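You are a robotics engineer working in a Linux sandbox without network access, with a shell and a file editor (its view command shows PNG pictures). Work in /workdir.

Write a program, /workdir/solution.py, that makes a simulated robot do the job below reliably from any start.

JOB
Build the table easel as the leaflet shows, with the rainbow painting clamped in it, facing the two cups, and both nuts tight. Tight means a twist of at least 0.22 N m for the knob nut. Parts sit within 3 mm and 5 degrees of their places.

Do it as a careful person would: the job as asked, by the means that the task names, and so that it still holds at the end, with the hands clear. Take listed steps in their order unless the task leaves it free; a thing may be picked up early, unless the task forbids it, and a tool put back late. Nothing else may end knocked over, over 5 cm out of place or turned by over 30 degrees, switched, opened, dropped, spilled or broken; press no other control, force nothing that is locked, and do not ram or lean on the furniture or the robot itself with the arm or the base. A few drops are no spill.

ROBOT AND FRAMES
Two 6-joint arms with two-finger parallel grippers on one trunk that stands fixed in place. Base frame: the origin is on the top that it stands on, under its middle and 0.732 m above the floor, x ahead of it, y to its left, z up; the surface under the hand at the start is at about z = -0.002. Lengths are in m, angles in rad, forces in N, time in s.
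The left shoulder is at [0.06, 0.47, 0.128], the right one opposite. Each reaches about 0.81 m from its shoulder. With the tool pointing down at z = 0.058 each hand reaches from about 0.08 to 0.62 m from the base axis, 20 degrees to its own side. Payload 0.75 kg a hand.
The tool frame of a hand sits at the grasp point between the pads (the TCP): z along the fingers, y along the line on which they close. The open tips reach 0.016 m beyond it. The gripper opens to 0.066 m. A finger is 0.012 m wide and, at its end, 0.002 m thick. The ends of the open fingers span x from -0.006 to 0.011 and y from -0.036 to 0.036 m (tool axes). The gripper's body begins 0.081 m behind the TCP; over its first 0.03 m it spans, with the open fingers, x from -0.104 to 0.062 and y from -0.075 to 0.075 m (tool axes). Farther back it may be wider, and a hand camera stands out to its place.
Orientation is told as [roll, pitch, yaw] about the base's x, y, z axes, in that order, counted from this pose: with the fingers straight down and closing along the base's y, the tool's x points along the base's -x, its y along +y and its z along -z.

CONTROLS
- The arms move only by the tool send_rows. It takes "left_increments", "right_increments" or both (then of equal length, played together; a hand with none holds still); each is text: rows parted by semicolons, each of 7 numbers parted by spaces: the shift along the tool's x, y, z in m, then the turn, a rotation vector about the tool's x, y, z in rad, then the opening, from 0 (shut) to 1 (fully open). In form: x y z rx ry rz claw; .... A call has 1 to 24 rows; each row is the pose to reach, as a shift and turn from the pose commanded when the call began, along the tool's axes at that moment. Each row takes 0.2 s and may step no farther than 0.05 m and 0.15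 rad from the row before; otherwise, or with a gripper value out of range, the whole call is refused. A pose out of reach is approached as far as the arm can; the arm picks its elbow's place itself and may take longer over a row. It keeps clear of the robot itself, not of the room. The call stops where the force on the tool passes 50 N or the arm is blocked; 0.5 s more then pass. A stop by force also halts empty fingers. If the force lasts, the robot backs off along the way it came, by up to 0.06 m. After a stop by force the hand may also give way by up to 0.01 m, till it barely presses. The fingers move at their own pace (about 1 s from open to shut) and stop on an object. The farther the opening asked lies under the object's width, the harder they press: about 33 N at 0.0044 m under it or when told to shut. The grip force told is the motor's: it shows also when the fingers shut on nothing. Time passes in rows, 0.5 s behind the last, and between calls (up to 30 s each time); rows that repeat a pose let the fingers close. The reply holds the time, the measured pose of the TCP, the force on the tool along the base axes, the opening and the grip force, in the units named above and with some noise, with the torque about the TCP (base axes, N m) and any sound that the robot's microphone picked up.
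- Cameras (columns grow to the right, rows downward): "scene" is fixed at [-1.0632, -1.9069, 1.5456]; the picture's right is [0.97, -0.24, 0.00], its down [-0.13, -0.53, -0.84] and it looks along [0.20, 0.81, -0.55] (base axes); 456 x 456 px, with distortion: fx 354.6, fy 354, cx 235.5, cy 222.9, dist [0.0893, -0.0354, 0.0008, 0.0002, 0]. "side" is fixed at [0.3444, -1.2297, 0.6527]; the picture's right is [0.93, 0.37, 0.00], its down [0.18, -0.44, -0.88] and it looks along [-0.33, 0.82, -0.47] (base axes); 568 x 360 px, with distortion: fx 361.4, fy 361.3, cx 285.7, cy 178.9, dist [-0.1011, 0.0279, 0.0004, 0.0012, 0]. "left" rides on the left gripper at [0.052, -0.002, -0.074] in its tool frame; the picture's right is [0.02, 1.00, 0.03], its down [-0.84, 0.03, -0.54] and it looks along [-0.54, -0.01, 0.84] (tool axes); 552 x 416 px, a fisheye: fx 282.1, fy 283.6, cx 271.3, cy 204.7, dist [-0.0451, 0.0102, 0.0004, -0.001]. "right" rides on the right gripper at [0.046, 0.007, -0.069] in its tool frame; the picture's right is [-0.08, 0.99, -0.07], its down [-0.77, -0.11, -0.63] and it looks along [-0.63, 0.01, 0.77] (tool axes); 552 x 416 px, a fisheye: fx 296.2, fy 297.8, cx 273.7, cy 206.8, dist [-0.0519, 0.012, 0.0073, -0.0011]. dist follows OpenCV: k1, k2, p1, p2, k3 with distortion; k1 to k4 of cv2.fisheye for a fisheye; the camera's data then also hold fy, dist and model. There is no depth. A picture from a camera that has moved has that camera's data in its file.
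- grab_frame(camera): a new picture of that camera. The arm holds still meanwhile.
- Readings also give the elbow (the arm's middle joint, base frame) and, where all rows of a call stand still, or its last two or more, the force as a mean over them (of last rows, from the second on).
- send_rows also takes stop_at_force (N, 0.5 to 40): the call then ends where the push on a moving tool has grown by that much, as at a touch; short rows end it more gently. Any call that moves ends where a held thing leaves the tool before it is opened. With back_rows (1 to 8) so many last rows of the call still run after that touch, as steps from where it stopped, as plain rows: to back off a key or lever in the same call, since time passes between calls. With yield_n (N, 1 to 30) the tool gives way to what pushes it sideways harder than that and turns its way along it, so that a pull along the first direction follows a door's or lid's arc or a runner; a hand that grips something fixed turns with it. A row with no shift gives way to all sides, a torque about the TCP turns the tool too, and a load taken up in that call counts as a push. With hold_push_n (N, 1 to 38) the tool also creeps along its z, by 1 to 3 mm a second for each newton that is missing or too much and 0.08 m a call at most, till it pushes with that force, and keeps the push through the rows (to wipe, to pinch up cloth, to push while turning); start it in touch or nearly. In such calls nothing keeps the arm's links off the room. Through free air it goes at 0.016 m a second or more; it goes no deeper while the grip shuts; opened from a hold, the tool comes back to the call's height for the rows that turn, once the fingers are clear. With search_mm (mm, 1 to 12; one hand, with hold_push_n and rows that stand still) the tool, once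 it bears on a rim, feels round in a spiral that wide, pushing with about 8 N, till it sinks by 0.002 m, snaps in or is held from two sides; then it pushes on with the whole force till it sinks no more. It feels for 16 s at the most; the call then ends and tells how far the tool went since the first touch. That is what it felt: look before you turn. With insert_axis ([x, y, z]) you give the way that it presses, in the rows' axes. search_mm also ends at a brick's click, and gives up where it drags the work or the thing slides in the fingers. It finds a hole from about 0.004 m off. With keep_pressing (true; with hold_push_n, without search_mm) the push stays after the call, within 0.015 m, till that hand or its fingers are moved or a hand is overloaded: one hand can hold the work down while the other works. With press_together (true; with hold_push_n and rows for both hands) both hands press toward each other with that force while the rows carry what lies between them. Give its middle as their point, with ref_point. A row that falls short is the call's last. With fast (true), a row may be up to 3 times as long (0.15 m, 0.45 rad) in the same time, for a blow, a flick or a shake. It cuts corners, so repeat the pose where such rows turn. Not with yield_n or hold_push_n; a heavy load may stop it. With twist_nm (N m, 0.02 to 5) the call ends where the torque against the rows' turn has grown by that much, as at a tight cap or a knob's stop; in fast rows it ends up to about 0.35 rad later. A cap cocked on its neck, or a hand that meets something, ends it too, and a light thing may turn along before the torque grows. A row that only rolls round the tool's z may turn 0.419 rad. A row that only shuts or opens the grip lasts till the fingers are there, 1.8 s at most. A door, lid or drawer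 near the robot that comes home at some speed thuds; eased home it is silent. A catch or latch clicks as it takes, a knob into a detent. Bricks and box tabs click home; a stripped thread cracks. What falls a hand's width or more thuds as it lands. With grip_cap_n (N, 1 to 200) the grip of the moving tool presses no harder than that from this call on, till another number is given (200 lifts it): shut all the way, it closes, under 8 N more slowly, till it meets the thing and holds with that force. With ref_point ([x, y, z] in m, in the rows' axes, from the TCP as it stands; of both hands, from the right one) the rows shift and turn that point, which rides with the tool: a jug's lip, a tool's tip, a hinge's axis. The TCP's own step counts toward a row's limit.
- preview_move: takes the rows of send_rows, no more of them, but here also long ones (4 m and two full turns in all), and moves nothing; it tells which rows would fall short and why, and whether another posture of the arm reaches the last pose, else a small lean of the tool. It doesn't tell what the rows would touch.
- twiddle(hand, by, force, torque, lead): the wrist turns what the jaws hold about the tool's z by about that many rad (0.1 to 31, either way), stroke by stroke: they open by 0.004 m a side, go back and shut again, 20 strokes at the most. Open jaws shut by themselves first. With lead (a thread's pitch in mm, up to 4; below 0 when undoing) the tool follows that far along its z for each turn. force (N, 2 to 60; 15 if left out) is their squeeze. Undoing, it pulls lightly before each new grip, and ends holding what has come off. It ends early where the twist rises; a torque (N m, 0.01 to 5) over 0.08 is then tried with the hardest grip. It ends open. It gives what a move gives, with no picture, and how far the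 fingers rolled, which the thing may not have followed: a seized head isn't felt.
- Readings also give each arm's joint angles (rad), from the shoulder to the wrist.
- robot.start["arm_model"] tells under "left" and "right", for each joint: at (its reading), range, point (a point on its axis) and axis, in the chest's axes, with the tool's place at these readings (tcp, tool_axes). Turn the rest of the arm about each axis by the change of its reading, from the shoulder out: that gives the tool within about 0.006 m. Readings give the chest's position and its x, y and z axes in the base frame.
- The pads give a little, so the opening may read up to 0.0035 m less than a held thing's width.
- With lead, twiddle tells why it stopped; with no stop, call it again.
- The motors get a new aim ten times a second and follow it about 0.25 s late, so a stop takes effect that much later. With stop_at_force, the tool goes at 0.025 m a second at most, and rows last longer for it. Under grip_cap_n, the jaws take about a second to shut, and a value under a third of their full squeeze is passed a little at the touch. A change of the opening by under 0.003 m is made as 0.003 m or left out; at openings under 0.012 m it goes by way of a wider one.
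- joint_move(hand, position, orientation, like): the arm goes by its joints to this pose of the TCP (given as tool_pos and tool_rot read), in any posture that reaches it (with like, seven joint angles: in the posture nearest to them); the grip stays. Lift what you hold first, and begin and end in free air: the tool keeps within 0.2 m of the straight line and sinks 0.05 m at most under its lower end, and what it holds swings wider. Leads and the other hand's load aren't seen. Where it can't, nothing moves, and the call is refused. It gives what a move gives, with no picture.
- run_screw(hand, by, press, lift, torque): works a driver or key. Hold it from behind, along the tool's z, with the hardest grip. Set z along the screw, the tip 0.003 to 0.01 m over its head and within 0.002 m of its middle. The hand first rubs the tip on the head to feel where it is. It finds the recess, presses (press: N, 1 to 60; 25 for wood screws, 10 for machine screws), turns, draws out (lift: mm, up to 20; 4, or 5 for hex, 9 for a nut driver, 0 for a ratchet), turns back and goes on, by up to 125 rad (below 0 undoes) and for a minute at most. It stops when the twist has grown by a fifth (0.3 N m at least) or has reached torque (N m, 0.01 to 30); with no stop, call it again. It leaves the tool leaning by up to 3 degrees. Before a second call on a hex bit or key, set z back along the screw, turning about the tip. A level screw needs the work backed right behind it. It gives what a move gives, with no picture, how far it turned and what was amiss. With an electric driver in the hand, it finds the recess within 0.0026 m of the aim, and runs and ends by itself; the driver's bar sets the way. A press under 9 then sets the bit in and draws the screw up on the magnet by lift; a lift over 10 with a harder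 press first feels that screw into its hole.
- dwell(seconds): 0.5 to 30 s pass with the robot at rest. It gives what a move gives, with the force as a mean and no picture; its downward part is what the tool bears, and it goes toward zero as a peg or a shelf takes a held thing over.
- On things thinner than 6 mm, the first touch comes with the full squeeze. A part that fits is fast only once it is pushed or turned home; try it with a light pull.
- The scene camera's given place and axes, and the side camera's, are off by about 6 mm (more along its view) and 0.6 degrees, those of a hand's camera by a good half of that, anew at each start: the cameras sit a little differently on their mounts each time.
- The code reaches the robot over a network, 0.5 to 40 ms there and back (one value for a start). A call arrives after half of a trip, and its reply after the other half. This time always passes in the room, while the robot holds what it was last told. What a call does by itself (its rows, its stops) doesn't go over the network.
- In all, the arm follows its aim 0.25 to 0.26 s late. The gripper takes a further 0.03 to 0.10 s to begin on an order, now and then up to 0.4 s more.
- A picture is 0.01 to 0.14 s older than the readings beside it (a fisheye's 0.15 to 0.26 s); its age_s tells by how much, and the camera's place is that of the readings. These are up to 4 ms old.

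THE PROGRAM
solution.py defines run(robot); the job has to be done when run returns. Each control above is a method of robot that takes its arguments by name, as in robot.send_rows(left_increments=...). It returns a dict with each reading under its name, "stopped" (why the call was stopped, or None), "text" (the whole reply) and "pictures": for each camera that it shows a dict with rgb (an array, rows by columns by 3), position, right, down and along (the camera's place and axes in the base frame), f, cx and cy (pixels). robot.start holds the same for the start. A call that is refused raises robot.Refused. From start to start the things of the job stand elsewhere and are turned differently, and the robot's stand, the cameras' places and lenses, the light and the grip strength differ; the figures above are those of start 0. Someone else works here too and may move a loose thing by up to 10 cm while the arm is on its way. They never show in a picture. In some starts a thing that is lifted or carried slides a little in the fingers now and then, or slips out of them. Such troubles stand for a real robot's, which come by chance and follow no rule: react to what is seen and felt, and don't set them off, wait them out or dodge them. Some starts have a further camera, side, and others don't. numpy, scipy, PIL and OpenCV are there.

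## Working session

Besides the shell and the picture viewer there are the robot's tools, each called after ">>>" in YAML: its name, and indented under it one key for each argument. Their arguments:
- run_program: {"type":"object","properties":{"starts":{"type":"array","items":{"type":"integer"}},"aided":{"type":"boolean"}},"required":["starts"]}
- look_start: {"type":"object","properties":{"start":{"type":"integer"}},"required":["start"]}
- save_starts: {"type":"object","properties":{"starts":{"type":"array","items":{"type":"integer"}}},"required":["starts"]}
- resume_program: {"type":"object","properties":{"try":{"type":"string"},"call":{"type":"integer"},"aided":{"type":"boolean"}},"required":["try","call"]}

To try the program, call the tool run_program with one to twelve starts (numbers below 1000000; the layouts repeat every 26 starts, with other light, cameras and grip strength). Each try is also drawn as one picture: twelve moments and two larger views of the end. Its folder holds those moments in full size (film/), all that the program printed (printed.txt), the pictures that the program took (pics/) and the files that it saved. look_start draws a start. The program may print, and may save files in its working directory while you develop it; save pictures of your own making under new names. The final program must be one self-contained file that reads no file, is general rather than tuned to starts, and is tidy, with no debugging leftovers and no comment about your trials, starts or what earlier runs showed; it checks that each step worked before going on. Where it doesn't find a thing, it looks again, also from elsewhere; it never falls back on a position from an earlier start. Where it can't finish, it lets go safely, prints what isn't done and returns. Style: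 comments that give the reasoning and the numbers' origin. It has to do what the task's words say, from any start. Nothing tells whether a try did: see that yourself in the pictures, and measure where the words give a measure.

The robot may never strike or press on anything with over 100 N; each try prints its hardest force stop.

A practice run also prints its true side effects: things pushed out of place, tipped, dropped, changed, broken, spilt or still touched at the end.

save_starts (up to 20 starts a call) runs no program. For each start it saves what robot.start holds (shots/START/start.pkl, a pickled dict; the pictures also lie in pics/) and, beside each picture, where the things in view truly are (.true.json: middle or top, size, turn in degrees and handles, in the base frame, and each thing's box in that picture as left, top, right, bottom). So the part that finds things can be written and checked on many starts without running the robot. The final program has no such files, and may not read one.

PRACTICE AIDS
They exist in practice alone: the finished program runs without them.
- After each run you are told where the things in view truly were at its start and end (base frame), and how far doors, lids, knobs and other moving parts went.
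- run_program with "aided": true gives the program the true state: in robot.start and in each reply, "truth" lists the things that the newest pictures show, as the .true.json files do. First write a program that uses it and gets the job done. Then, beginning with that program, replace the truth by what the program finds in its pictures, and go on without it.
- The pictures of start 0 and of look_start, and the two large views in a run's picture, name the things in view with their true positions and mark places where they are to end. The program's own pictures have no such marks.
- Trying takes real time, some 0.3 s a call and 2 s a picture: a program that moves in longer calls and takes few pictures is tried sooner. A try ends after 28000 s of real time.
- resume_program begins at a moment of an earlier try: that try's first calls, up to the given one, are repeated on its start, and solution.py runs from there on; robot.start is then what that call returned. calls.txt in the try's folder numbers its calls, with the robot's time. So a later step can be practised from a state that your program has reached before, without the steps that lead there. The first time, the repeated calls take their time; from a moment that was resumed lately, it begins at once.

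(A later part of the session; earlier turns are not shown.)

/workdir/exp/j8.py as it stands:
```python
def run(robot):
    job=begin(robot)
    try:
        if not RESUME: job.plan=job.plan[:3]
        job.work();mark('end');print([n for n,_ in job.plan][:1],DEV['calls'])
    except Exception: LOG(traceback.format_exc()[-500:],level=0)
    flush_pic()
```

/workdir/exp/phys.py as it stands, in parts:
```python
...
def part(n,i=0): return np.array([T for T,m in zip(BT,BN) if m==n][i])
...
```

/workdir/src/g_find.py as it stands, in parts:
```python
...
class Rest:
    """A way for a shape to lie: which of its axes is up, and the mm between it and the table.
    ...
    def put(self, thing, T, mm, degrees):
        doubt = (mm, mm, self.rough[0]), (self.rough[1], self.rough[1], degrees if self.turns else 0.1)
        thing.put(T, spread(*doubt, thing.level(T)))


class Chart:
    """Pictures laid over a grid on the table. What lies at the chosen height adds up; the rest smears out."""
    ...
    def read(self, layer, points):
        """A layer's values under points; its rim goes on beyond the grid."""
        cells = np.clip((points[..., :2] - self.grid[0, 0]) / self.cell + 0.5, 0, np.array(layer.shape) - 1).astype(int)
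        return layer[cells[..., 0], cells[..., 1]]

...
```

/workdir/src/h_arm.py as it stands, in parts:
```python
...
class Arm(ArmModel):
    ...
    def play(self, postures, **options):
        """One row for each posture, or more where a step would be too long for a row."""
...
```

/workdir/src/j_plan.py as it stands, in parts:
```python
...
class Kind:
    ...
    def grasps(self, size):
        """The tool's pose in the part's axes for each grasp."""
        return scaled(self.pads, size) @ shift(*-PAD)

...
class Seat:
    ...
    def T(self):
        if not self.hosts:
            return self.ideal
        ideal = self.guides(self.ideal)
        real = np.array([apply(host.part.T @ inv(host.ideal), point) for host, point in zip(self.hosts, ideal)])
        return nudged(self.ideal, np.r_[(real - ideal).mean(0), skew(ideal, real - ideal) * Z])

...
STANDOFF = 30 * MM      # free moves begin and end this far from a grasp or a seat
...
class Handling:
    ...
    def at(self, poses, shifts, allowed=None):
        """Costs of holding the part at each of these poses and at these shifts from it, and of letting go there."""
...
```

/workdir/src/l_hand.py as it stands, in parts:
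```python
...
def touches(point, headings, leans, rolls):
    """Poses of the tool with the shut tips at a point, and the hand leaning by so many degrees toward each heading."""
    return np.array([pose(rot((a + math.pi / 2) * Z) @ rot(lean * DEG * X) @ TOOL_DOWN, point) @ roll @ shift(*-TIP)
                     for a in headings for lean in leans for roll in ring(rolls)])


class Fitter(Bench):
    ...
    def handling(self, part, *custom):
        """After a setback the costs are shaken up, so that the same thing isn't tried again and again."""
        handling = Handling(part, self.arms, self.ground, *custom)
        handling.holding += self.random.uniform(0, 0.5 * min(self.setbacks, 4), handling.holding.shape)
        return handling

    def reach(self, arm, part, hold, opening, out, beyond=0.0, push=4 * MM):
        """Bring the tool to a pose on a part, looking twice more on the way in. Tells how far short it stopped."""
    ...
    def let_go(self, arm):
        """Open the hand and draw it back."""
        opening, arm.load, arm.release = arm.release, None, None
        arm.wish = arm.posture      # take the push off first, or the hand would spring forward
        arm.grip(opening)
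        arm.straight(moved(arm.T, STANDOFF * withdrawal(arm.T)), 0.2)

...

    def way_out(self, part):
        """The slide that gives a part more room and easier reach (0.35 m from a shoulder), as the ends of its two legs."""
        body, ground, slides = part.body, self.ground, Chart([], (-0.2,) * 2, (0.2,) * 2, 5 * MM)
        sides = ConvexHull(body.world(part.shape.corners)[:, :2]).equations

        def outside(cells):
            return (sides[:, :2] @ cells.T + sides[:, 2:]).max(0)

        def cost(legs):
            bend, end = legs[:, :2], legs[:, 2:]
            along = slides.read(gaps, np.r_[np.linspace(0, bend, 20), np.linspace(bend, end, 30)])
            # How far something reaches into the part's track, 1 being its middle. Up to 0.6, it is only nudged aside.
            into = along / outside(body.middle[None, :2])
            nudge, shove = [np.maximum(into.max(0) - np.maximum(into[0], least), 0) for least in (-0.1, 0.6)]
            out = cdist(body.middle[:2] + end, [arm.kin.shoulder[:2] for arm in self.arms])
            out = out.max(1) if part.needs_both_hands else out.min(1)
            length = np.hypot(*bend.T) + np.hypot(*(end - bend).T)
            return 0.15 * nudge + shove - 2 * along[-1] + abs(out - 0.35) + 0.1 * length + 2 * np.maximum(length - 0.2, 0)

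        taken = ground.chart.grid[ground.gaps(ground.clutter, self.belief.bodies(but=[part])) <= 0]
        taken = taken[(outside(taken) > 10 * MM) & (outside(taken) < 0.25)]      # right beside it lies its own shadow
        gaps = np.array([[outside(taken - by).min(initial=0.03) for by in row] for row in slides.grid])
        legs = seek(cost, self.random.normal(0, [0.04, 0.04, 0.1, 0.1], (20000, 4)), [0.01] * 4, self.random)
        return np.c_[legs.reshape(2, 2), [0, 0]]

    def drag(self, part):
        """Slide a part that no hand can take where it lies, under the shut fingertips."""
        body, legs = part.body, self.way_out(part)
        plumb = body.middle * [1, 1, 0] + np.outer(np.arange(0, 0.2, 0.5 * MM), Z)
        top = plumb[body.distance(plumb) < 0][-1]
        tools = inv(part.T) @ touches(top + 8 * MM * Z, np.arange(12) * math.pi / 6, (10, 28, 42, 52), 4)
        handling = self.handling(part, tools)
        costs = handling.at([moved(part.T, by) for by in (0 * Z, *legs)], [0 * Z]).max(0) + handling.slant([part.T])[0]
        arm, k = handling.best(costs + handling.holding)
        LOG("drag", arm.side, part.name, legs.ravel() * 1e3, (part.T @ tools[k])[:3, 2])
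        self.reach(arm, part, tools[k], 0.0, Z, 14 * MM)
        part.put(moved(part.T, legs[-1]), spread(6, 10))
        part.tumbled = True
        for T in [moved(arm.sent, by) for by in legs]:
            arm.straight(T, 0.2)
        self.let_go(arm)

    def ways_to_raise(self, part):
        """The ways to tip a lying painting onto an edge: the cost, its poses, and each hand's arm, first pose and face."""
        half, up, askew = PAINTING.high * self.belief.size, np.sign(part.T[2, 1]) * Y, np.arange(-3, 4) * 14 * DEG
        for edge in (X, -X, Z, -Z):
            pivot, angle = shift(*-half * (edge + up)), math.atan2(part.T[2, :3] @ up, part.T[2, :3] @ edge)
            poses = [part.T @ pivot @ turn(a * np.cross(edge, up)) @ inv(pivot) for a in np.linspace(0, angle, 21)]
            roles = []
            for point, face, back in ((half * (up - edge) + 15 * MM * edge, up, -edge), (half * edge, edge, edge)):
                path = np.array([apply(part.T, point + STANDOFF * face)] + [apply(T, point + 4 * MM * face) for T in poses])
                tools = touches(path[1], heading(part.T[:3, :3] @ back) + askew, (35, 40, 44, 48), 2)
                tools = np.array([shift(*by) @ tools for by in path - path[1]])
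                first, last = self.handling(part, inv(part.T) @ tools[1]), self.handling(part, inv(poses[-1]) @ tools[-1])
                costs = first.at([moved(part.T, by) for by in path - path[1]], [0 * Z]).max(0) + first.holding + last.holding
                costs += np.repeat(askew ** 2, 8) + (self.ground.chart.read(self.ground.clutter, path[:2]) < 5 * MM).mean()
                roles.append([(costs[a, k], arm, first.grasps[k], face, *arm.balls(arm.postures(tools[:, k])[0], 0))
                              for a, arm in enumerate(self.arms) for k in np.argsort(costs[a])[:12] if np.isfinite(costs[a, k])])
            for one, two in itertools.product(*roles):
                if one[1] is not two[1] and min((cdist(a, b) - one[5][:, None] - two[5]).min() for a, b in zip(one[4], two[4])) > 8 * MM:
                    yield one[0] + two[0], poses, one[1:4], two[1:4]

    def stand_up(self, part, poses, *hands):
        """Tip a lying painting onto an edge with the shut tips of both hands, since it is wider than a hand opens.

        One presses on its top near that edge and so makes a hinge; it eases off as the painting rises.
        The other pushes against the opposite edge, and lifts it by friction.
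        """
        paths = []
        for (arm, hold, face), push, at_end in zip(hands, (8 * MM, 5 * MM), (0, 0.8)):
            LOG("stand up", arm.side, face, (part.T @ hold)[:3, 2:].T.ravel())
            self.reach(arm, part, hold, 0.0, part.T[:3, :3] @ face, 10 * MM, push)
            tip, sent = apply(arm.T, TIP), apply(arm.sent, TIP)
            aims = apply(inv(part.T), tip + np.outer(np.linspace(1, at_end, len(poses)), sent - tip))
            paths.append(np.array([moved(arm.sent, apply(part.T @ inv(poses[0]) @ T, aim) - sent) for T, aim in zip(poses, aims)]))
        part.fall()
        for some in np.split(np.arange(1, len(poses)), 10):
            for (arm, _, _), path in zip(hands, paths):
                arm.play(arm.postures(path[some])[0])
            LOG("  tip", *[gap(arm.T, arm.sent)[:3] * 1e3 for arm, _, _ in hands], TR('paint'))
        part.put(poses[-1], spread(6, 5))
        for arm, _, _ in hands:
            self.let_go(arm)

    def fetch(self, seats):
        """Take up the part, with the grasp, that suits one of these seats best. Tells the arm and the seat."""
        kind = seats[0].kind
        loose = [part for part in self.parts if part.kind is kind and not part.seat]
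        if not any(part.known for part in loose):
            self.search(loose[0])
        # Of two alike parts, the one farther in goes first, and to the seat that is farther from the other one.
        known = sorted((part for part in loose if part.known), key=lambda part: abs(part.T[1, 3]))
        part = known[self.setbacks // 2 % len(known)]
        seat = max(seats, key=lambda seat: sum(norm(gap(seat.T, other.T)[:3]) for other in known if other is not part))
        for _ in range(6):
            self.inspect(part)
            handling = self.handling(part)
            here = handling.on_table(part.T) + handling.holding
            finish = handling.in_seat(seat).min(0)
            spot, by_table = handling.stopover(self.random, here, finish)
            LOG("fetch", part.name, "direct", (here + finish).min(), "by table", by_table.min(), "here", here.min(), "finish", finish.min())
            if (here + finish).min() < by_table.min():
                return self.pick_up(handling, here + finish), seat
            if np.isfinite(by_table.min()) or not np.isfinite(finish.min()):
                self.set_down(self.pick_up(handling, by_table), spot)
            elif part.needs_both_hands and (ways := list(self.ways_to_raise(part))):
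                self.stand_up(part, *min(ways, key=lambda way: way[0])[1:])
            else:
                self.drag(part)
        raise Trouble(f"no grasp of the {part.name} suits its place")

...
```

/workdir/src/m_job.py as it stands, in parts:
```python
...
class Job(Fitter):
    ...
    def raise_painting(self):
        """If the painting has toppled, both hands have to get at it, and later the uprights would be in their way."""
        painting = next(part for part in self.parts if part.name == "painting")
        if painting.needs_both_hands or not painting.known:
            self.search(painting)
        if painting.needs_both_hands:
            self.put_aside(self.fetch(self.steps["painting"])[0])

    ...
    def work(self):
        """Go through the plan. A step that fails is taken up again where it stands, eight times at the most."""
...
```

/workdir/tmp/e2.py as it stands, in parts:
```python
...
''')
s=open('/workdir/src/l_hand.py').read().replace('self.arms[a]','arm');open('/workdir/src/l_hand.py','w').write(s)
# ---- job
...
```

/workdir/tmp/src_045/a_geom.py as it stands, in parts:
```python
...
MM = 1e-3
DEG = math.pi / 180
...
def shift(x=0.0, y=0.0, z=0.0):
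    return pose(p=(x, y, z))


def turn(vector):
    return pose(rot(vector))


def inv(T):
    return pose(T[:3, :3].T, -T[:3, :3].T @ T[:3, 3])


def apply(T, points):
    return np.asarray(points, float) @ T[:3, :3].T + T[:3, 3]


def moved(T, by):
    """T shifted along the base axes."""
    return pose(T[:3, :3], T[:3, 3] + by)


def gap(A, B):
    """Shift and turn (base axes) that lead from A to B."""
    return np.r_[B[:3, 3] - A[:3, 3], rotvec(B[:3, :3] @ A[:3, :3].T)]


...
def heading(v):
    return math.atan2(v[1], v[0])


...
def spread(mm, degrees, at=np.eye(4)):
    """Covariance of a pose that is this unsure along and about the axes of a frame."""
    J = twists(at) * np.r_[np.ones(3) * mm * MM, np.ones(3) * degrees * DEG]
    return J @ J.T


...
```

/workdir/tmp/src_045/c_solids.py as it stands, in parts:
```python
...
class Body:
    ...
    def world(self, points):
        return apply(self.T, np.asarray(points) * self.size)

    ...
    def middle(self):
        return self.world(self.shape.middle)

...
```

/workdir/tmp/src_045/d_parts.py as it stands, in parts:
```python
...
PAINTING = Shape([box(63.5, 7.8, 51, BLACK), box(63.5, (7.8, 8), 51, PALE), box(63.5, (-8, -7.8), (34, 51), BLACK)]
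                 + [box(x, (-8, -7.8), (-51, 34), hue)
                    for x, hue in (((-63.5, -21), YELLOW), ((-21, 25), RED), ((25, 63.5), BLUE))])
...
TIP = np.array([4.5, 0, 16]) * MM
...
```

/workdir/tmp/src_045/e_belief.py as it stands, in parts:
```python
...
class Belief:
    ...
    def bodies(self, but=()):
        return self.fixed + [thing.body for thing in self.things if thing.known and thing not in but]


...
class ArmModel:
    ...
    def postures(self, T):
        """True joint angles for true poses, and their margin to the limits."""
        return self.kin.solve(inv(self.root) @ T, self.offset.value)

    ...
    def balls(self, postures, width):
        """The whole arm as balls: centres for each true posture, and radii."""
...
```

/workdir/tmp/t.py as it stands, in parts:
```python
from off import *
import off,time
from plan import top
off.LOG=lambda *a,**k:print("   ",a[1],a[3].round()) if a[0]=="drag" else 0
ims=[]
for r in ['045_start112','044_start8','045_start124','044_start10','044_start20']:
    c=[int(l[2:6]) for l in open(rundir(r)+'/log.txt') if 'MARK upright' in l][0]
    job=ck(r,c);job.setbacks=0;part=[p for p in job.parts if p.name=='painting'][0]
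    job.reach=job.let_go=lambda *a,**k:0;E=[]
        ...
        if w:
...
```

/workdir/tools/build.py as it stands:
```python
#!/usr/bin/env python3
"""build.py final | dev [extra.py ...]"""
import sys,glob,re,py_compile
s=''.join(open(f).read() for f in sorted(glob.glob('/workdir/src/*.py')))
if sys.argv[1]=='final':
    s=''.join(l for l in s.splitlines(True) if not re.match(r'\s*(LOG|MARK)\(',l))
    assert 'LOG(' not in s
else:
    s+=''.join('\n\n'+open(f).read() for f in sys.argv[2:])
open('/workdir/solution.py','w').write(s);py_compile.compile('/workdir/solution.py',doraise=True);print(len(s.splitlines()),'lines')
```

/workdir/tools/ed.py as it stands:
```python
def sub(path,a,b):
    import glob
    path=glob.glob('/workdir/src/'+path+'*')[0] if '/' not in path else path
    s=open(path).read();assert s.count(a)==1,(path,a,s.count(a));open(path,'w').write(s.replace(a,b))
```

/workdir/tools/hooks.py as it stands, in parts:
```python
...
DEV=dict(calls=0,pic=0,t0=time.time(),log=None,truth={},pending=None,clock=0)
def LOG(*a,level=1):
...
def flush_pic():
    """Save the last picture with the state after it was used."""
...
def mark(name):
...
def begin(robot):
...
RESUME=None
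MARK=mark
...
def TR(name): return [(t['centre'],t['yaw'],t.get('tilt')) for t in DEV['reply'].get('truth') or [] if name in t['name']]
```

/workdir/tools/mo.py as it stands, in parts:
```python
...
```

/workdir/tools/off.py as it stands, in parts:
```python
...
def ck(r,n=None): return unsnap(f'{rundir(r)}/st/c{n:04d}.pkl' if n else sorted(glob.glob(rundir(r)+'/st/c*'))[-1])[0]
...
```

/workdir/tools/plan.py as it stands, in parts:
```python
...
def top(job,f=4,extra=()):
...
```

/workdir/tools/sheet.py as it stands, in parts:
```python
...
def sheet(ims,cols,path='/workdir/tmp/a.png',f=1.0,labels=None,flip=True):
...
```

```bash
cd /workdir && cat > tmp/e.py <<'EOF'
from ed import sub
s=open('src/l_hand.py').read()
a=s.index('    def ways_to_raise');b=s.index('    def fetch')
new='''    def ways_to_raise(self, part):
        """The ways to tip a lying painting onto an edge: the cost, its poses, and each hand's arm, first pose and edge."""
        half, up, askew = PAINTING.high * self.belief.size, np.sign(part.T[2, 1]) * Y, np.arange(-3, 4) * 14 * DEG
        for edge in (X, -X, Z, -Z) * (part.T[2, :3] @ up > math.cos(8 * DEG)).item():
            pivot = shift(*-half * (edge + up))
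            poses = [part.T @ moved(pivot, 2 * half[1] * math.sin(a) * edge) @ turn(a * np.cross(edge, up)) @ inv(pivot)
                     for a in np.linspace(0, math.pi / 2, 21)]
            roles = []
            for face, low, track in ((-edge, 3 * MM, poses[:1] * len(poses)), (edge, 0, poses)):
                point = (half + 4 * MM) * face - low * up
                path = np.array([apply(part.T, point + STANDOFF * face)] + [apply(T, point) for T in track])
                tools = touches(path[1], heading(part.T[:3, :3] @ face) + askew, (35, 40, 44, 48), 2)
                tools = np.array([shift(*by) @ tools for by in path - path[1]])
                first, last = self.handling(part, inv(part.T) @ tools[1]), self.handling(part, inv(poses[-1]) @ tools[-1])
                costs = first.at([moved(part.T, by) for by in path - path[1]], [0 * Z]).max(0) + first.holding + last.holding
                costs += np.repeat(askew ** 2, 8) + (self.ground.chart.read(self.ground.clutter, path[:2]) < 5 * MM).mean()
                roles.append([(costs[a, k], arm, first.grasps[k], face, *arm.balls(arm.postures(tools[:, k])[0], 0))
                              for a, arm in enumerate(self.arms) for k in np.argsort(costs[a])[:12] if np.isfinite(costs[a, k])])
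            for one, two in itertools.product(*roles):
                if one[1] is not two[1] and min((cdist(a, b) - one[5][:, None] - two[5]).min() for a, b in zip(one[4], two[4])) > 8 * MM:
                    yield one[0] + two[0], inv(part.T) @ poses, one[1:4], two[1:4]

    def stand_up(self, part, poses, *hands):
        """Tip a lying painting onto an edge with the shut tips of both hands, since it is wider than a hand opens.

        One stands behind that edge as a stop. The other presses the painting against it, and lifts the opposite edge by friction.
        """
        for (arm, hold, face), beyond in zip(hands, (4 * MM, 22 * MM)):
            LOG("stand up", arm.side, face, (part.T @ hold)[:3, 2:].T.ravel())
            self.reach(arm, part, hold, 0.0, part.T[:3, :3] @ face, beyond, 9 * MM)
        # At first both arms yield to the squeeze. As the table takes it over from the stop, less lead is needed.
        tip, sent = apply(hold, TIP) - 4 * MM * face, apply(arm.sent, TIP)
        aims = tip + np.outer(1 - 0.6 * np.linspace(0, 1, len(poses)) ** 2, apply(inv(part.T), sent) - tip)
        path = np.array([moved(arm.sent, apply(part.T @ T, aim) - sent) for T, aim in zip(poses, aims)])
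        part.put(part.T @ poses[-1], spread(6, 5))
        part.tumbled = True
        for some in np.split(np.arange(len(poses)), 7):
            arm.play(arm.postures(path[some])[0])
            LOG("  tip", *[gap(arm.T, arm.sent)[:3] * 1e3 for arm, _, _ in hands], DEV['reply'][arm.side + '_contact_force'], TR('paint'))
        for arm, _, _ in hands:
            self.let_go(arm)

'''
open('src/l_hand.py','w').write(s[:a]+new+s[b:])
sub('m_','if painting.needs_both_hands or not painting.known:','if painting.needs_both_hands or painting.tumbled or not painting.known:')
EOF
tools/py tmp/e.py; python3 tools/build.py dev tools/hooks.py exp/j8.py; tools/py tmp/t.py; for s in 114 36; do f=runs/048_start$s/log.txt; n=$(grep -n "MARK stand" $f | head -1 | cut -d: -f1); tail -n +$n $f | grep "fit painting\|identified\|stand up\|TROUBLE\|MARK\|PIC" | head -34 | cut -c1-150|tr '\n' ';'; echo; done; grep -m1 "MARK stand" runs/048_start*/log.txt
```

```text
2716 lines
045_start112 True [507. 272.  11.] 101 0 0.6
    left [ -20.  -93.    0.  -88. -173.    0.]
045_start112 True [420.  99.  11.] 101 0 0.7
    left [ -0.  -4.   0. -17. -97.   0.]
045_start112 True [402.   2.  11.] 101 0 0.8
    left [ 2. -1.  0.  3. -2.  0.]
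045_start112 True [405.  -0.  11.] 101 0 0.8
    left [-1. -1.  0. -2. -0.  0.]
045_start112 True [402.  -0.  11.] 101 0 0.8
    left [1. 0. 0. 3. 0. 0.]
044_start8 True [508. 270.  12.] 100 0 0.6
    left [ -15.  -92.    0.  -83. -174.    0.]
044_start8 True [425.  96.  12.] 100 0 0.7
    left [-11. -36.   0. -22. -96.   0.]
044_start8 True [403.   0.  12.] 100 0 0.8
    left [ 2. -0.  0.  3. -0.  0.]
044_start8 True [405.   0.  12.] 100 0 0.8
    left [-2. -0.  0. -2. -0.  0.]
044_start8 True [403.   0.  12.] 100 0 0.8
    left [ 2. -0.  0.  3.  0.  0.]
045_start124 True [460. 262.   8.] 117 0 0.7
    left [ -23.  -12.    0. -182.  -82.    0.]
045_start124 True [277. 179.   8.] 117 47 1.1
    0.75 [('right', array([ 0.49,  0.42, -0.77]), array([-0., -0., -1.])), ('left', array([-0.57, -0.29, -0.77]), array([0., 0., 1.]))]
044_start10 True [415. 207.  13.] 92 132 0.8
    0.62 [('right', array([ 0.13,  0.63, -0.77]), array([-1., -0., -0.])), ('left', array([ 0.03, -0.74, -0.67]), array([1., 0., 0.]))]
044_start20 True [464. 261.   8.] 113 0 0.7
    left [ -66.  -41.    0.  -72. -163.    0.]
044_start20 True [391.  97.   8.] 113 0 0.8
    left [ 11. -44.   0. -12. -97.   0.]
044_start20 True [379.   0.   8.] 113 0 0.7
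    left [-1.  1.  0. -2.  3.  0.]
044_start20 True [376.   3.   8.] 113 1 0.7
    1.91 [('right', array([-0.26,  0.59, -0.77]), array([-1., -0., -0.])), ('left', array([ 0.11, -0.63, -0.77]), array([1., 0., 0.]))]
1|  83 MARK stand the painting up real 467 cpu 79 clock 181.9 rss 619;1|  86 PIC 30 left;1|  88 PIC 31 left;1|  90 PIC 32 left;1|  93 PIC 33 left;1|  93 identified painting True [416.71 198.05  28.28] [0.1  0.94 0.31] [([0.415, 0.205, 0.025], -90.0, 72)];1|  95 PIC 34 left;2|  95   fit painting 0.1 303 0.94 1.6;1|  95 stand up right [0. 1. 0.] [ 0.18  0.67 -0.72  0.41  0.14  0.06];1| 100 PIC 35 right;2| 100   fit painting 0.1 148 0.87 1.1;1| 105 PIC 36 right;2| 105   fit painting 0.1 144 0.83 1.9;1| 111 stand up left [-1. -0. -0.] [-0.01 -0.74 -0.67  0.42  0.27  0.03];1| 114 PIC 37 left;2| 114   fit painting 0.1 118 0.23 1.7;2| 114   fit painting 3 110 0.14 2.4;1| 114 TROUBLE the painting is no longer where it was;1| 116 MARK stand the painting up real 525 cpu 90 clock 251.0 rss 619;1| 121 PIC 38 left;1| 123 PIC 39 left;1| 125 PIC 40 left;1| 128 PIC 41 left;1| 128 identified painting True [414.42 198.39  27.62] [0.09 0.95 0.31] [([0.413, 0.205, 0.024], -91.0, 72)];1| 130 PIC 42 left;2| 130   fit painting 0.1 279 0.94 2.3;1| 130 stand up right [0. 1. 0.] [ 0.03  0.74 -0.67  0.41  0.14  0.05];1| 135 PIC 43 right;2| 135   fit painting 0.1 151 0.82 1.2;1| 141 PIC 44 right;2| 141   fit painting 0.1 153 0.82 1.1;1| 149 stand up left [-1. -0. -0.] [-0.03 -0.74 -0.67  0.42  0.27  0.03];1| 152 PIC 45 left;2| 152   fit painting 0.1 127 0.14 1.1;
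1|  76 MARK stand the painting up real 385 cpu 77 clock 164.2 rss 628;1|  79 PIC 30 left;1|  81 PIC 31 left;1|  83 PIC 32 left;1|  86 PIC 33 left;1|  86 identified painting True [419.   200.44  24.43] [0.01 0.94 0.35] [([0.417, 0.206, 0.021], -88.0, 70)];1|  88 PIC 34 left;2|  88   fit painting 0.1 180 0.86 2.5;1|  88 stand up right [0. 1. 0.] [ 0.16  0.73 -0.67  0.43  0.14  0.05];1|  93 PIC 35 right;2|  93   fit painting 0.1 221 0.89 3.2;1|  97 PIC 36 right;2|  97   fit painting 0.1 192 0.87 1.8;1| 103 stand up left [-1. -0. -0.] [ 0.02 -0.75 -0.67  0.42  0.28  0.03];1| 106 PIC 37 left;2| 106   fit painting 0.1 202 0.58 2.8;2| 106   fit painting 3 204 0.57 2.4;1| 110 PIC 38 left;2| 110   fit painting 0.1 196 0.61 2.1;2| 110   fit painting 3 196 0.58 1.4;1| 144 PIC 39 left;1| 146 PIC 40 left;1| 148 PIC 41 left;1| 151 PIC 42 left;1| 151 identified painting True [415.47 195.34  15.9 ] [-0.07  0.99 -0.1 ] [([0.414, 0.202, 0.013], -86.0, 84)];1| 151 stand up right [0. 1. 0.] [ 0.13  0.68 -0.72  0.41  0.14  0.04];1| 156 PIC 43 right;2| 156   fit painting 0.1 169 0.85 2.0;1| 159 PIC 44 right;2| 159   fit painting 0.1 167 0.84 1.2;1| 175 stand up left [1. 0. 0.] [ 0.04 -0.74 -0.67  0.42  0.27  0.02];1| 178 PIC 45 left;2| 178   fit painting 0.1 180 0.08 2.5;2| 178   fit painting 3 203 0.11 1.2;
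runs/048_start10/log.txt:1|  83 MARK stand the painting up real 345 cpu 77 clock 185.7 rss 629
runs/048_start112/log.txt:1| 351 MARK stand the painting up real 365 cpu 113 clock 304.0 rss 631
runs/048_start114/log.txt:1|  83 MARK stand the painting up real 467 cpu 79 clock 181.9 rss 619
runs/048_start124/log.txt:1| 216 MARK stand the painting up real 366 cpu 113 clock 329.8 rss 672
runs/048_start20/log.txt:1| 115 MARK stand the painting up real 328 cpu 90 clock 228.3 rss 682
runs/048_start36/log.txt:1|  76 MARK stand the painting up real 385 cpu 77 clock 164.2 rss 628
```

```bash
cd /workdir && tools/py tools/mo.py 048_start114:37 048_start36:45 048_start36:37 048_start114:35; grep -n "def colour_match" -A22 src/f_vision.py
```

```text
287:    def colour_match(self):
288-        """The share of the thing's visible faces that look like their material."""
289-        picture, body = self.picture, self.body()
290-        points = body.world(np.random.default_rng(0).uniform(body.shape.low, body.shape.high, (400, 3)))
291-        pixels, rays = picture.project(points), unit(points - picture.eye)
292-        depth, stuff, normal, sunk, which = cast([body] + self.others, picture.eye, rays)
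293-        shown = (which == 0) & ~sunk & (depth < picture.sight[picture.cell(pixels)]) & ((normal * rays).sum(1) < -GRAZING)
294-        weight = shown * np.maximum(normal[:, 2], 0.25)      # side faces may lie in deep shade
295-        alike = sum(picture.likeness(s)[picture.cell(pixels)] @ (weight * (stuff == s)) for s in set(stuff[shown]))
296-        return (alike + 0.5) / (weight.sum() + 0.5)
297-
298-    def accept(self):
299-        damp = np.linalg.inv(np.eye(7) + self.information @ self.floor)
300-        self.thing.belief.learn(self.A, damp @ self.information, damp @ self.pull)
301-
302-
303-def learn_camera(arm, pictures):
304-    """Take the table's colour, and the camera's place against the fingers, from pictures with the hand open."""
305-    picture, belief = pictures[0].locate(), arm.belief
306-    grey = np.median([p.rgb.mean(2) for p in pictures], 0).astype(np.float32)
307-    share = np.linspace(0.12, 0.88, 14)[:, None, None]
308-    ends = np.concatenate([(FINGER_EDGES[:, ::sign] + picture.width / 2 * Y) * [1, sign, 1] for sign in (1, -1)])
309-    points = (ends[:, 0] + share * (ends[:, 1] - ends[:, 0])).reshape(-1, 3)
```

View /workdir/tmp/a.png

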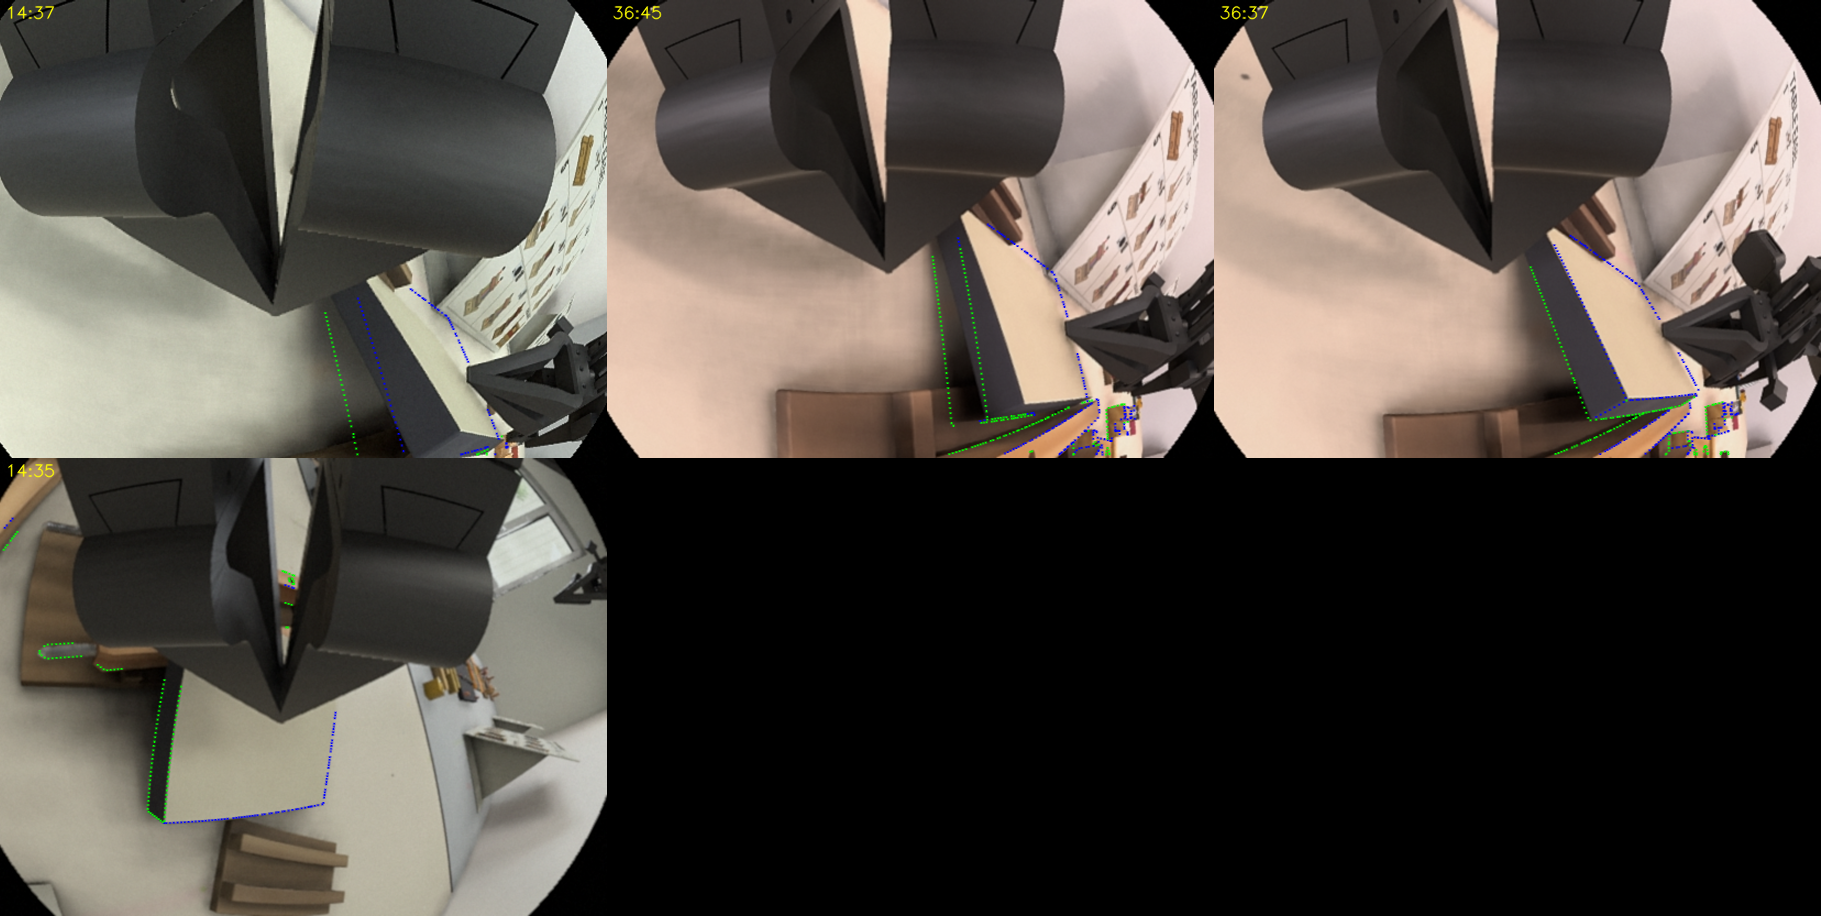

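```bash
cd /workdir && cat > tmp/t3.py <<'EOF'
from off import *
import off,time
off.LOG=lambda *a,**k:0
for r,c,ps in [('048_start112',351,[(.42,.1),(.4,.0),(.38,.1),(.36,.14)]),('048_start20',115,[(.39,.1),(.38,0),(.35,.17),(.3,.19)])]:
  for p in ps:
    self=job=ck(r,c);part=[p for p in job.parts if p.name=='painting'][0];job.setbacks=0
    part.put(Rest(PAINTING,Y).at(p,heading(part.T[:3,0]),job.belief.size),spread(1,1))
    half, up, askew = PAINTING.high * self.belief.size, np.sign(part.T[2, 1]) * Y, np.arange(-3, 4) * 14 * DEG
    print(r,p,round(heading(part.T[:3,0])/DEG))
    for edge in (X, -X, Z, -Z):
        pivot = shift(*-half * (edge + up))
        poses = [part.T @ moved(pivot, 2 * half[1] * math.sin(a) * edge) @ turn(a * np.cross(edge, up)) @ inv(pivot) for a in np.linspace(0, math.pi / 2, 21)]
        o=[]
        for face, low, track in ((-edge, 3 * MM, poses[:1] * len(poses)), (edge, 0, poses)):
            point = (half + 4 * MM) * face - low * up
            path = np.array([apply(part.T, point + STANDOFF * face)] + [apply(T, point) for T in track])
            tools = touches(path[1], heading(part.T[:3, :3] @ face) + askew, (35, 40, 44, 48), 2)
            tools = np.array([shift(*by) @ tools for by in path - path[1]])
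            first, last = self.handling(part, inv(part.T) @ tools[1]), self.handling(part, inv(poses[-1]) @ tools[-1])
            A=first.at([moved(part.T, by) for by in path - path[1]], [0 * Z]).max(0)
            R=np.array([arm.postures(tools)[1].min(0)>.04 for arm in job.arms])
            f=lambda M:[''.join(str(min(9,v)) for v in m.reshape(7,4,2).sum((0,2))) for m in M]
            o+=['reach',*f(R),'at',*f(np.isfinite(A)),'last',f(np.isfinite(last.holding))[0],'|']
        print('  ',(part.T[:2,:3]@edge).round(1),*o)
EOF
tools/py tmp/t3.py
```

```text
048_start112 (0.42, 0.1) 101
   [-0.2  1. ] reach 0000 9854 at 0000 2100 last 0666 | reach 5556 0000 at 0000 0000 last 9999 |
   [ 0.2 -1. ] reach 8999 0000 at 0000 0000 last 0666 | reach 0000 0422 at 0000 0000 last 9999 |
   [1.  0.2] reach 9999 9874 at 0000 0000 last 6666 | reach 3222 0000 at 0000 0000 last 9999 |
   [-1.  -0.2] reach 3222 0000 at 0000 0000 last 6666 | reach 9999 3552 at 0000 0000 last 9999 |
048_start112 (0.4, 0.0) 101
   [-0.2  1. ] reach 0000 9999 at 0000 0000 last 0666 | reach 8456 0000 at 5310 0000 last 9999 |
   [ 0.2 -1. ] reach 9899 0000 at 5301 0000 last 0666 | reach 0000 7444 at 0000 0000 last 9999 |
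   [1.  0.2] reach 9999 9999 at 0000 0000 last 6666 | reach 0000 0000 at 0000 0000 last 9999 |
   [-1.  -0.2] reach 0000 0000 at 0000 0000 last 6666 | reach 7655 9555 at 2000 4000 last 9999 |
048_start112 (0.38, 0.1) 101
   [-0.2  1. ] reach 0000 9777 at 0000 5322 last 0666 | reach 5566 0000 at 1111 0000 last 9999 |
   [ 0.2 -1. ] reach 9999 0000 at 1322 0000 last 0666 | reach 0000 4533 at 0000 0211 last 9999 |
   [1.  0.2] reach 9999 8776 at 0000 0000 last 6666 | reach 6544 0000 at 0000 0000 last 9999 |
   [-1.  -0.2] reach 6544 0000 at 0000 0000 last 6666 | reach 9999 6653 at 0000 0000 last 9999 |
048_start112 (0.36, 0.14) 101
   [-0.2  1. ] reach 2210 9975 at 0000 5543 last 0666 | reach 5677 0000 at 2222 0000 last 9999 |
   [ 0.2 -1. ] reach 9999 0000 at 4444 0000 last 0666 | reach 2210 0032 at 0000 0011 last 9999 |
   [1.  0.2] reach 9999 8765 at 0000 0000 last 6666 | reach 9876 0000 at 1000 0000 last 9999 |
   [-1.  -0.2] reach 9876 0000 at 0000 0000 last 6666 | reach 9999 2444 at 0000 0000 last 9999 |
048_start20 (0.39, 0.1) 113
   [-0.4  0.9] reach 0000 7765 at 0000 1000 last 0466 | reach 5555 0000 at 2100 0000 last 9999 |
   [ 0.4 -0.9] reach 8999 0000 at 2200 0000 last 0466 | reach 0000 2443 at 0000 0000 last 9999 |
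   [0.9 0.4] reach 9999 9965 at 0000 0000 last 6666 | reach 7666 0000 at 0000 0000 last 9999 |
   [-0.9 -0.4] reach 8666 0000 at 0000 0000 last 6666 | reach 9999 6752 at 0000 0000 last 9999 |
048_start20 (0.38, 0) 113
   [-0.4  0.9] reach 0000 9999 at 0000 0000 last 0466 | reach 9556 0000 at 1011 0000 last 9999 |
   [ 0.4 -0.9] reach 9799 0000 at 0011 0000 last 0466 | reach 0000 7555 at 0000 0000 last 9999 |
   [0.9 0.4] reach 8678 9899 at 0000 0000 last 6666 | reach 2223 0000 at 0000 0000 last 9999 |
   [-0.9 -0.4] reach 3444 0000 at 0000 0000 last 6666 | reach 5444 7555 at 0000 0000 last 9999 |
048_start20 (0.35, 0.17) 113
   [-0.4  0.9] reach 2210 8876 at 0000 2210 last 0466 | reach 5567 0000 at 0000 0000 last 9999 |
   [ 0.4 -0.9] reach 9999 0000 at 0000 0000 last 0466 | reach 2210 0002 at 0000 0000 last 9999 |
   [0.9 0.4] reach 9999 8874 at 1110 0000 last 6666 | reach 9999 0000 at 0100 0000 last 9999 |
   [-0.9 -0.4] reach 9999 0000 at 0100 0000 last 6666 | reach 9999 0022 at 1000 0000 last 9999 |
048_start20 (0.3, 0.19) 113
   [-0.4  0.9] reach 9844 8874 at 0000 0000 last 0466 | reach 5668 0000 at 0000 0000 last 9999 |
   [ 0.4 -0.9] reach 9999 0000 at 0000 0000 last 0466 | reach 9844 0000 at 0000 0000 last 9999 |
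   [0.9 0.4] reach 9999 8875 at 6621 4410 last 6666 | reach 9999 0000 at 5433 0000 last 9999 |
   [-0.9 -0.4] reach 9999 0000 at 5433 0000 last 6666 | reach 9999 0023 at 5541 0000 last 9999 |
```

```bash
cd /workdir && cat > tmp/e.py <<'EOF'
from ed import sub
s=open('src/l_hand.py').read()
a=s.index('    def way_out');b=s.index('    def drag')
s=s[:a]+'''    def ways_out(self, part):
        """Slides that give a part more room and easier reach (0.35 m from a shoulder), best first: the ends of two legs."""
        def outside(cells):
            return (sides[:, :2] @ cells.T + sides[:, 2:]).max(0)

        body, ground, slides = part.body, self.ground, Chart([], (-0.25,) * 2, (0.25,) * 2, 5 * MM)
        sides = ConvexHull(body.world(part.shape.corners)[:, :2]).equations
        taken = ground.chart.grid[ground.gaps(ground.clutter, self.belief.bodies(but=[part])) <= 0]
        taken = taken[(outside(taken) > 10 * MM) & (outside(taken) < 0.3)]      # right beside it lies its own shadow
        gaps = np.array([[outside(taken - by).min(initial=0.03) for by in row] for row in slides.grid])
        bend, end = self.random.normal(0, 0.05, (50000, 2)), self.random.uniform(-0.22, 0.22, (50000, 2))
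        gaps = slides.read(gaps, np.r_[np.linspace(0, bend, 15), np.linspace(bend, end, 25)])
        # How far something reaches into the part's track, 1 being its middle. Up to 0.6, it is only nudged aside.
        into = gaps / outside(body.middle[None, :2])
        nudge, shove = [np.maximum(into.max(0) - np.maximum(into[0], least), 0) for least in (-0.1, 0.6)]
        out = cdist(body.middle[:2] + end, [arm.kin.shoulder[:2] for arm in self.arms])
        out = out.max(1) if part.needs_both_hands else out.min(1)
        length = np.hypot(*bend.T) + np.hypot(*(end - bend).T)
        order = np.argsort(0.15 * nudge + shove - 2 * gaps[-1] + abs(out - 0.35) + 0.3 * length)
        while len(order):
            yield np.c_[[bend[order[0]], end[order[0]]], [0, 0]]
            order = order[np.hypot(*(end[order] - end[order[0]]).T) > 25 * MM]

'''+s[b:]
a=s.index('    def ways_to_raise');b=s.index('    def stand_up')
s=s[:a]+'''    def ways_to_raise(self, part, T):
        """The ways to tip a painting that lies at T onto an edge: the cost, its poses, and each hand's arm, pose and edge."""
        half, up, askew = PAINTING.high * self.belief.size, np.sign(T[2, 1]) * Y, np.arange(-3, 4) * 14 * DEG
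        ways = []
        for edge in (X, -X, Z, -Z) if T[2, :3] @ up > math.cos(8 * DEG) else ():
            pivot = shift(*-half * (edge + up))
            poses = [T @ moved(pivot, 2 * half[1] * math.sin(a) * edge) @ turn(a * np.cross(edge, up)) @ inv(pivot)
                     for a in np.linspace(0, math.pi / 2, 21)]
            roles = []
            for face, low, rolls, track in ((-edge, 1.5 * MM, 4, [T] * len(poses)), (edge, 0, 2, poses)):
                point = (half + 4 * MM) * face - low * up
                path = np.array([apply(T, point + STANDOFF * face)] + [apply(stage, point) for stage in track[::2]])
                tools = touches(path[1], heading(T[:3, :3] @ face) + askew, (35, 40, 44, 48), rolls)
                tools = np.array([shift(*by) @ tools for by in path - path[1]])
                first, last = self.handling(part, inv(T) @ tools[1]), self.handling(part, inv(poses[-1]) @ tools[-1])
                costs = first.at([moved(T, by) for by in path - path[1]], [0 * Z]).max(0) + first.holding + last.holding
                costs += np.repeat(askew ** 2, 4 * rolls) + (self.ground.chart.read(self.ground.clutter, path[:2]) < 5 * MM).mean()
                roles.append([(costs[a, k], arm, first.grasps[k], face, *arm.balls(arm.postures(tools[:, k])[0], 0))
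                              for a, arm in enumerate(self.arms) for k in np.argsort(costs[a])[:12] if np.isfinite(costs[a, k])])
            for one, two in itertools.product(*roles):
                if one[1] is not two[1] and min((cdist(a, b) - one[5][:, None] - two[5]).min() for a, b in zip(one[4], two[4])) > 8 * MM:
                    ways.append((one[0] + two[0], inv(T) @ poses, one[1:4], two[1:4]))
        return ways

'''+s[b:]
open('src/l_hand.py','w').write(s)
sub('l_','''        body, legs = part.body, self.way_out(part)
''','''        body, ways = part.body, list(self.ways_out(part))[:40]
        level = Rest(part.shape, np.sign(part.T[2, 1]) * Y)
        flat = [level.at(body.middle[:2] + legs[1, :2], heading(part.T[:3, :3] @ level.R[0]), self.belief.size) for legs in ways]
        legs = next((legs for legs, T in zip(ways, flat) if not part.needs_both_hands or len(self.ways_to_raise(part, T)) > 20), ways[0])
''')
sub('l_','(ways := list(self.ways_to_raise(part)))','(ways := self.ways_to_raise(part, part.T))')
EOF
tools/py tmp/e.py; python3 tools/build.py dev tools/hooks.py exp/j8.py; cat > tmp/t.py <<'EOF'
from off import *
import off,time
from plan import top
off.LOG=lambda *a,**k:print("   ",a[1],a[3].round()) if a[0]=="drag" else 0
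ims=[]
for r,c in [('048_start112',351),('048_start124',216),('048_start20',115),('048_start10',83),('048_start114',83),('048_start36',76)]:
    job=ck(r,c);job.setbacks=0;part=[p for p in job.parts if p.name=='painting'][0]
    job.reach=job.let_go=lambda *a,**k:0;E=[]
    for a in job.arms: a.straight=lambda *a:0
    for i in range(4):
        t=time.time();w=job.ways_to_raise(part,part.T);print(r,(part.T[:3,3]*1e3).round(),round(heading(part.T[:3,0])/DEG),len(w),round(time.time()-t,1))
        if w:
            b=min(w,key=lambda w:w[0]);print('   ',round(b[0],2),[(h[0].side,(part.T@h[1])[:3,2],(part.T@h[1])[2,0].round(1)) for h in b[2:]]);break
        E.append(part.body.world(part.shape.points));t=time.time();job.drag(part);print(round(time.time()-t))
        part.put(Rest(PAINTING,Y).at(part.T[:2,3],heading(part.T[:3,0]),job.belief.size),spread(1,1))
    ims.append(top(job,3,E))
sheet(ims,3)
EOF
tools/py tmp/t.py
```

```text
2719 lines
048_start112 [507. 272.  11.] 101 0 0.6
    left [   9.  -51.    0. -126. -218.    0.]
5
048_start112 [381.  55.   8.] 101 32 0.7
    0.98 [('right', array([ 0.03,  0.64, -0.77]), np.float64(0.0)), ('left', array([ 0.11, -0.56, -0.82]), np.float64(0.0))]
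048_start124 [459. 261.   8.] 117 0 0.6
    left [  -5.   -6.    0. -186.  -82.    0.]
2
048_start124 [274. 179.   8.] 117 23 0.8
    0.65 [('right', array([ 0.49,  0.42, -0.77]), np.float64(0.0)), ('left', array([-0.57, -0.29, -0.77]), np.float64(0.0))]
048_start20 [464. 260.   8.] 113 0 0.6
    left [ -82.  -50.    0. -160.  -76.    0.]
5
048_start20 [304. 184.   8.] 113 59 0.8
    0.66 [('right', array([ 0.51,  0.39, -0.77]), np.float64(0.0)), ('left', array([-0.53, -0.23, -0.82]), np.float64(0.0))]
048_start10 [414. 206.  13.] 92 144 0.7
    0.6 [('right', array([ 0.13,  0.63, -0.77]), np.float64(0.0)), ('left', array([ 0.03, -0.74, -0.67]), np.float64(0.0))]
048_start114 [418. 198.  28.] -91 0 0.0
    left [  28.  -20.    0.   39. -168.    0.]
4
048_start114 [457.  30.   8.] -91 41 0.7
    0.83 [('right', array([ 0.17,  0.62, -0.77]), np.float64(0.0)), ('left', array([-0.01, -0.57, -0.82]), np.float64(0.0))]
048_start36 [419. 200.  25.] -89 0 0.0
    left [  25.  -45.    0.   26. -214.    0.]
2
048_start36 [445. -14.   8.] -89 25 0.7
    0.69 [('left', array([ 0.01, -0.64, -0.77]), np.float64(0.0)), ('right', array([-0.01,  0.57, -0.82]), np.float64(0.0))]
```

View /workdir/tmp/a.png

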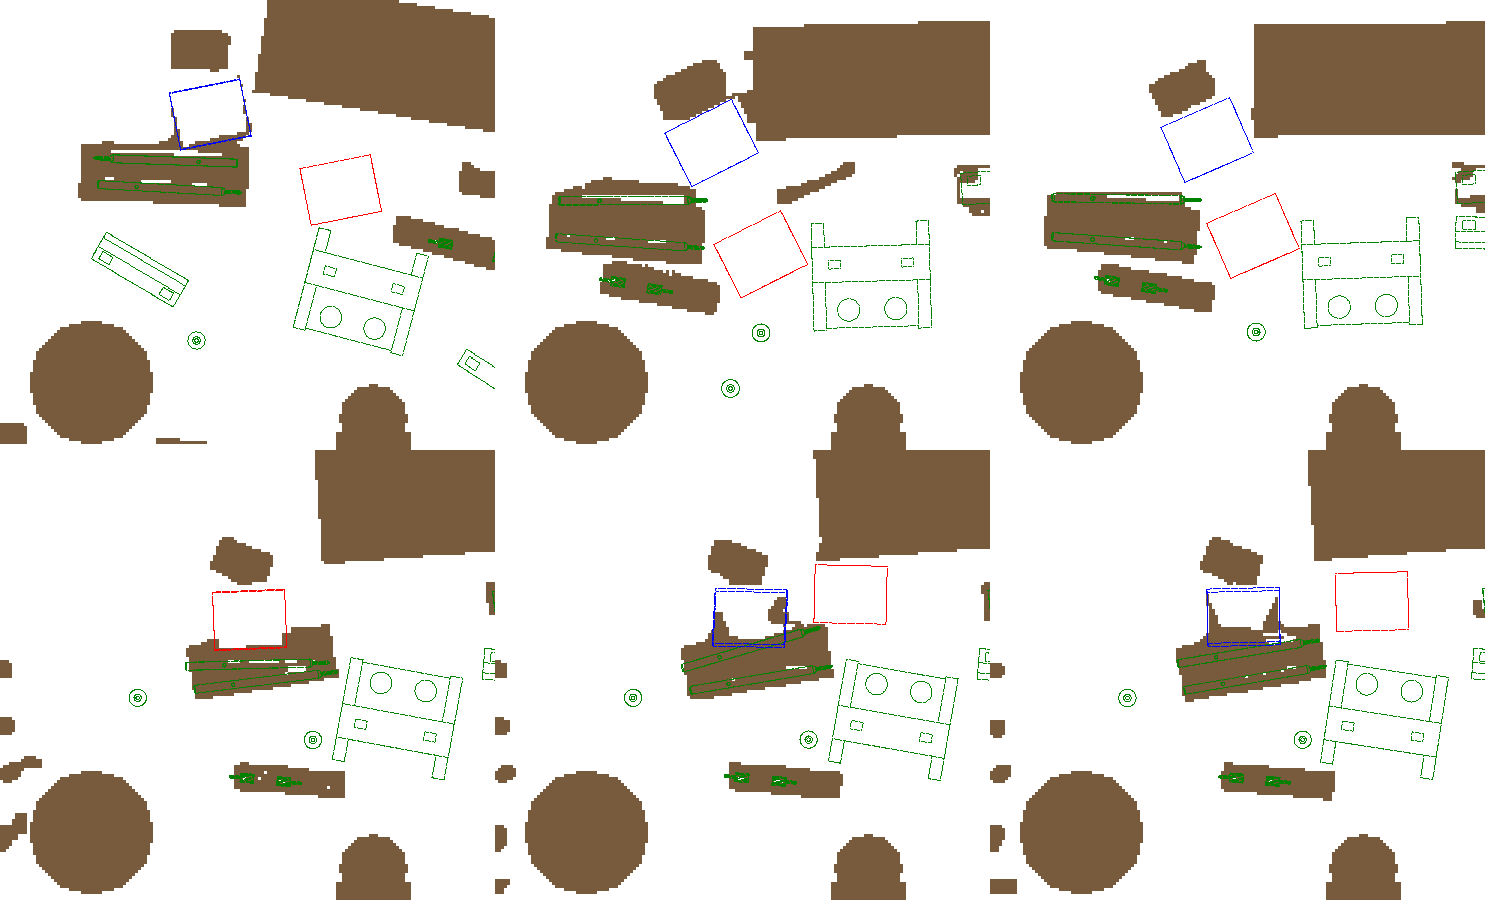

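```bash
cd /workdir && cat > tmp/e.py <<'EOF'
from ed import sub
sub('l_','''        taken = ground.chart.grid[ground.gaps(ground.clutter, self.belief.bodies(but=[part])) <= 0]
''','''        spared = ground.gaps(ground.clutter + 15 * MM, self.belief.fixed) - 15 * MM      # rather nudge the kit than the leaflet
        taken = ground.chart.grid[ground.gaps(spared, self.belief.bodies(but=[part])) <= 0]
''')
EOF
tools/py tmp/e.py; cat > exp/j8.py <<'EOF'
def run(robot):
    job=begin(robot)
    try:
        if not RESUME: job.plan=job.plan[:3]
        last=job.plan[-1:];job.plan=job.plan[:-1];job.work();job.plan=last
        try: MARK('stand');job.raise_painting()
        except Trouble as t: print(t)
        mark('end');print(DEV['calls'],TR('paint'))
    except Exception: LOG(traceback.format_exc()[-500:],level=0)
    flush_pic()
EOF
python3 tools/build.py dev tools/hooks.py exp/j8.py; tools/py tmp/t.py | head -5
```

```text
2723 lines
048_start112 [507. 272.  11.] 101 0 0.5
    left [ -29. -122.    0. -135. -189.    0.]
3
048_start112 [372.  83.   8.] 101 112 0.7
    0.8 [('right', array([-0.12,  0.63, -0.77]), np.float64(0.0)), ('left', array([ 0.11, -0.56, -0.82]), np.float64(0.0))]
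```

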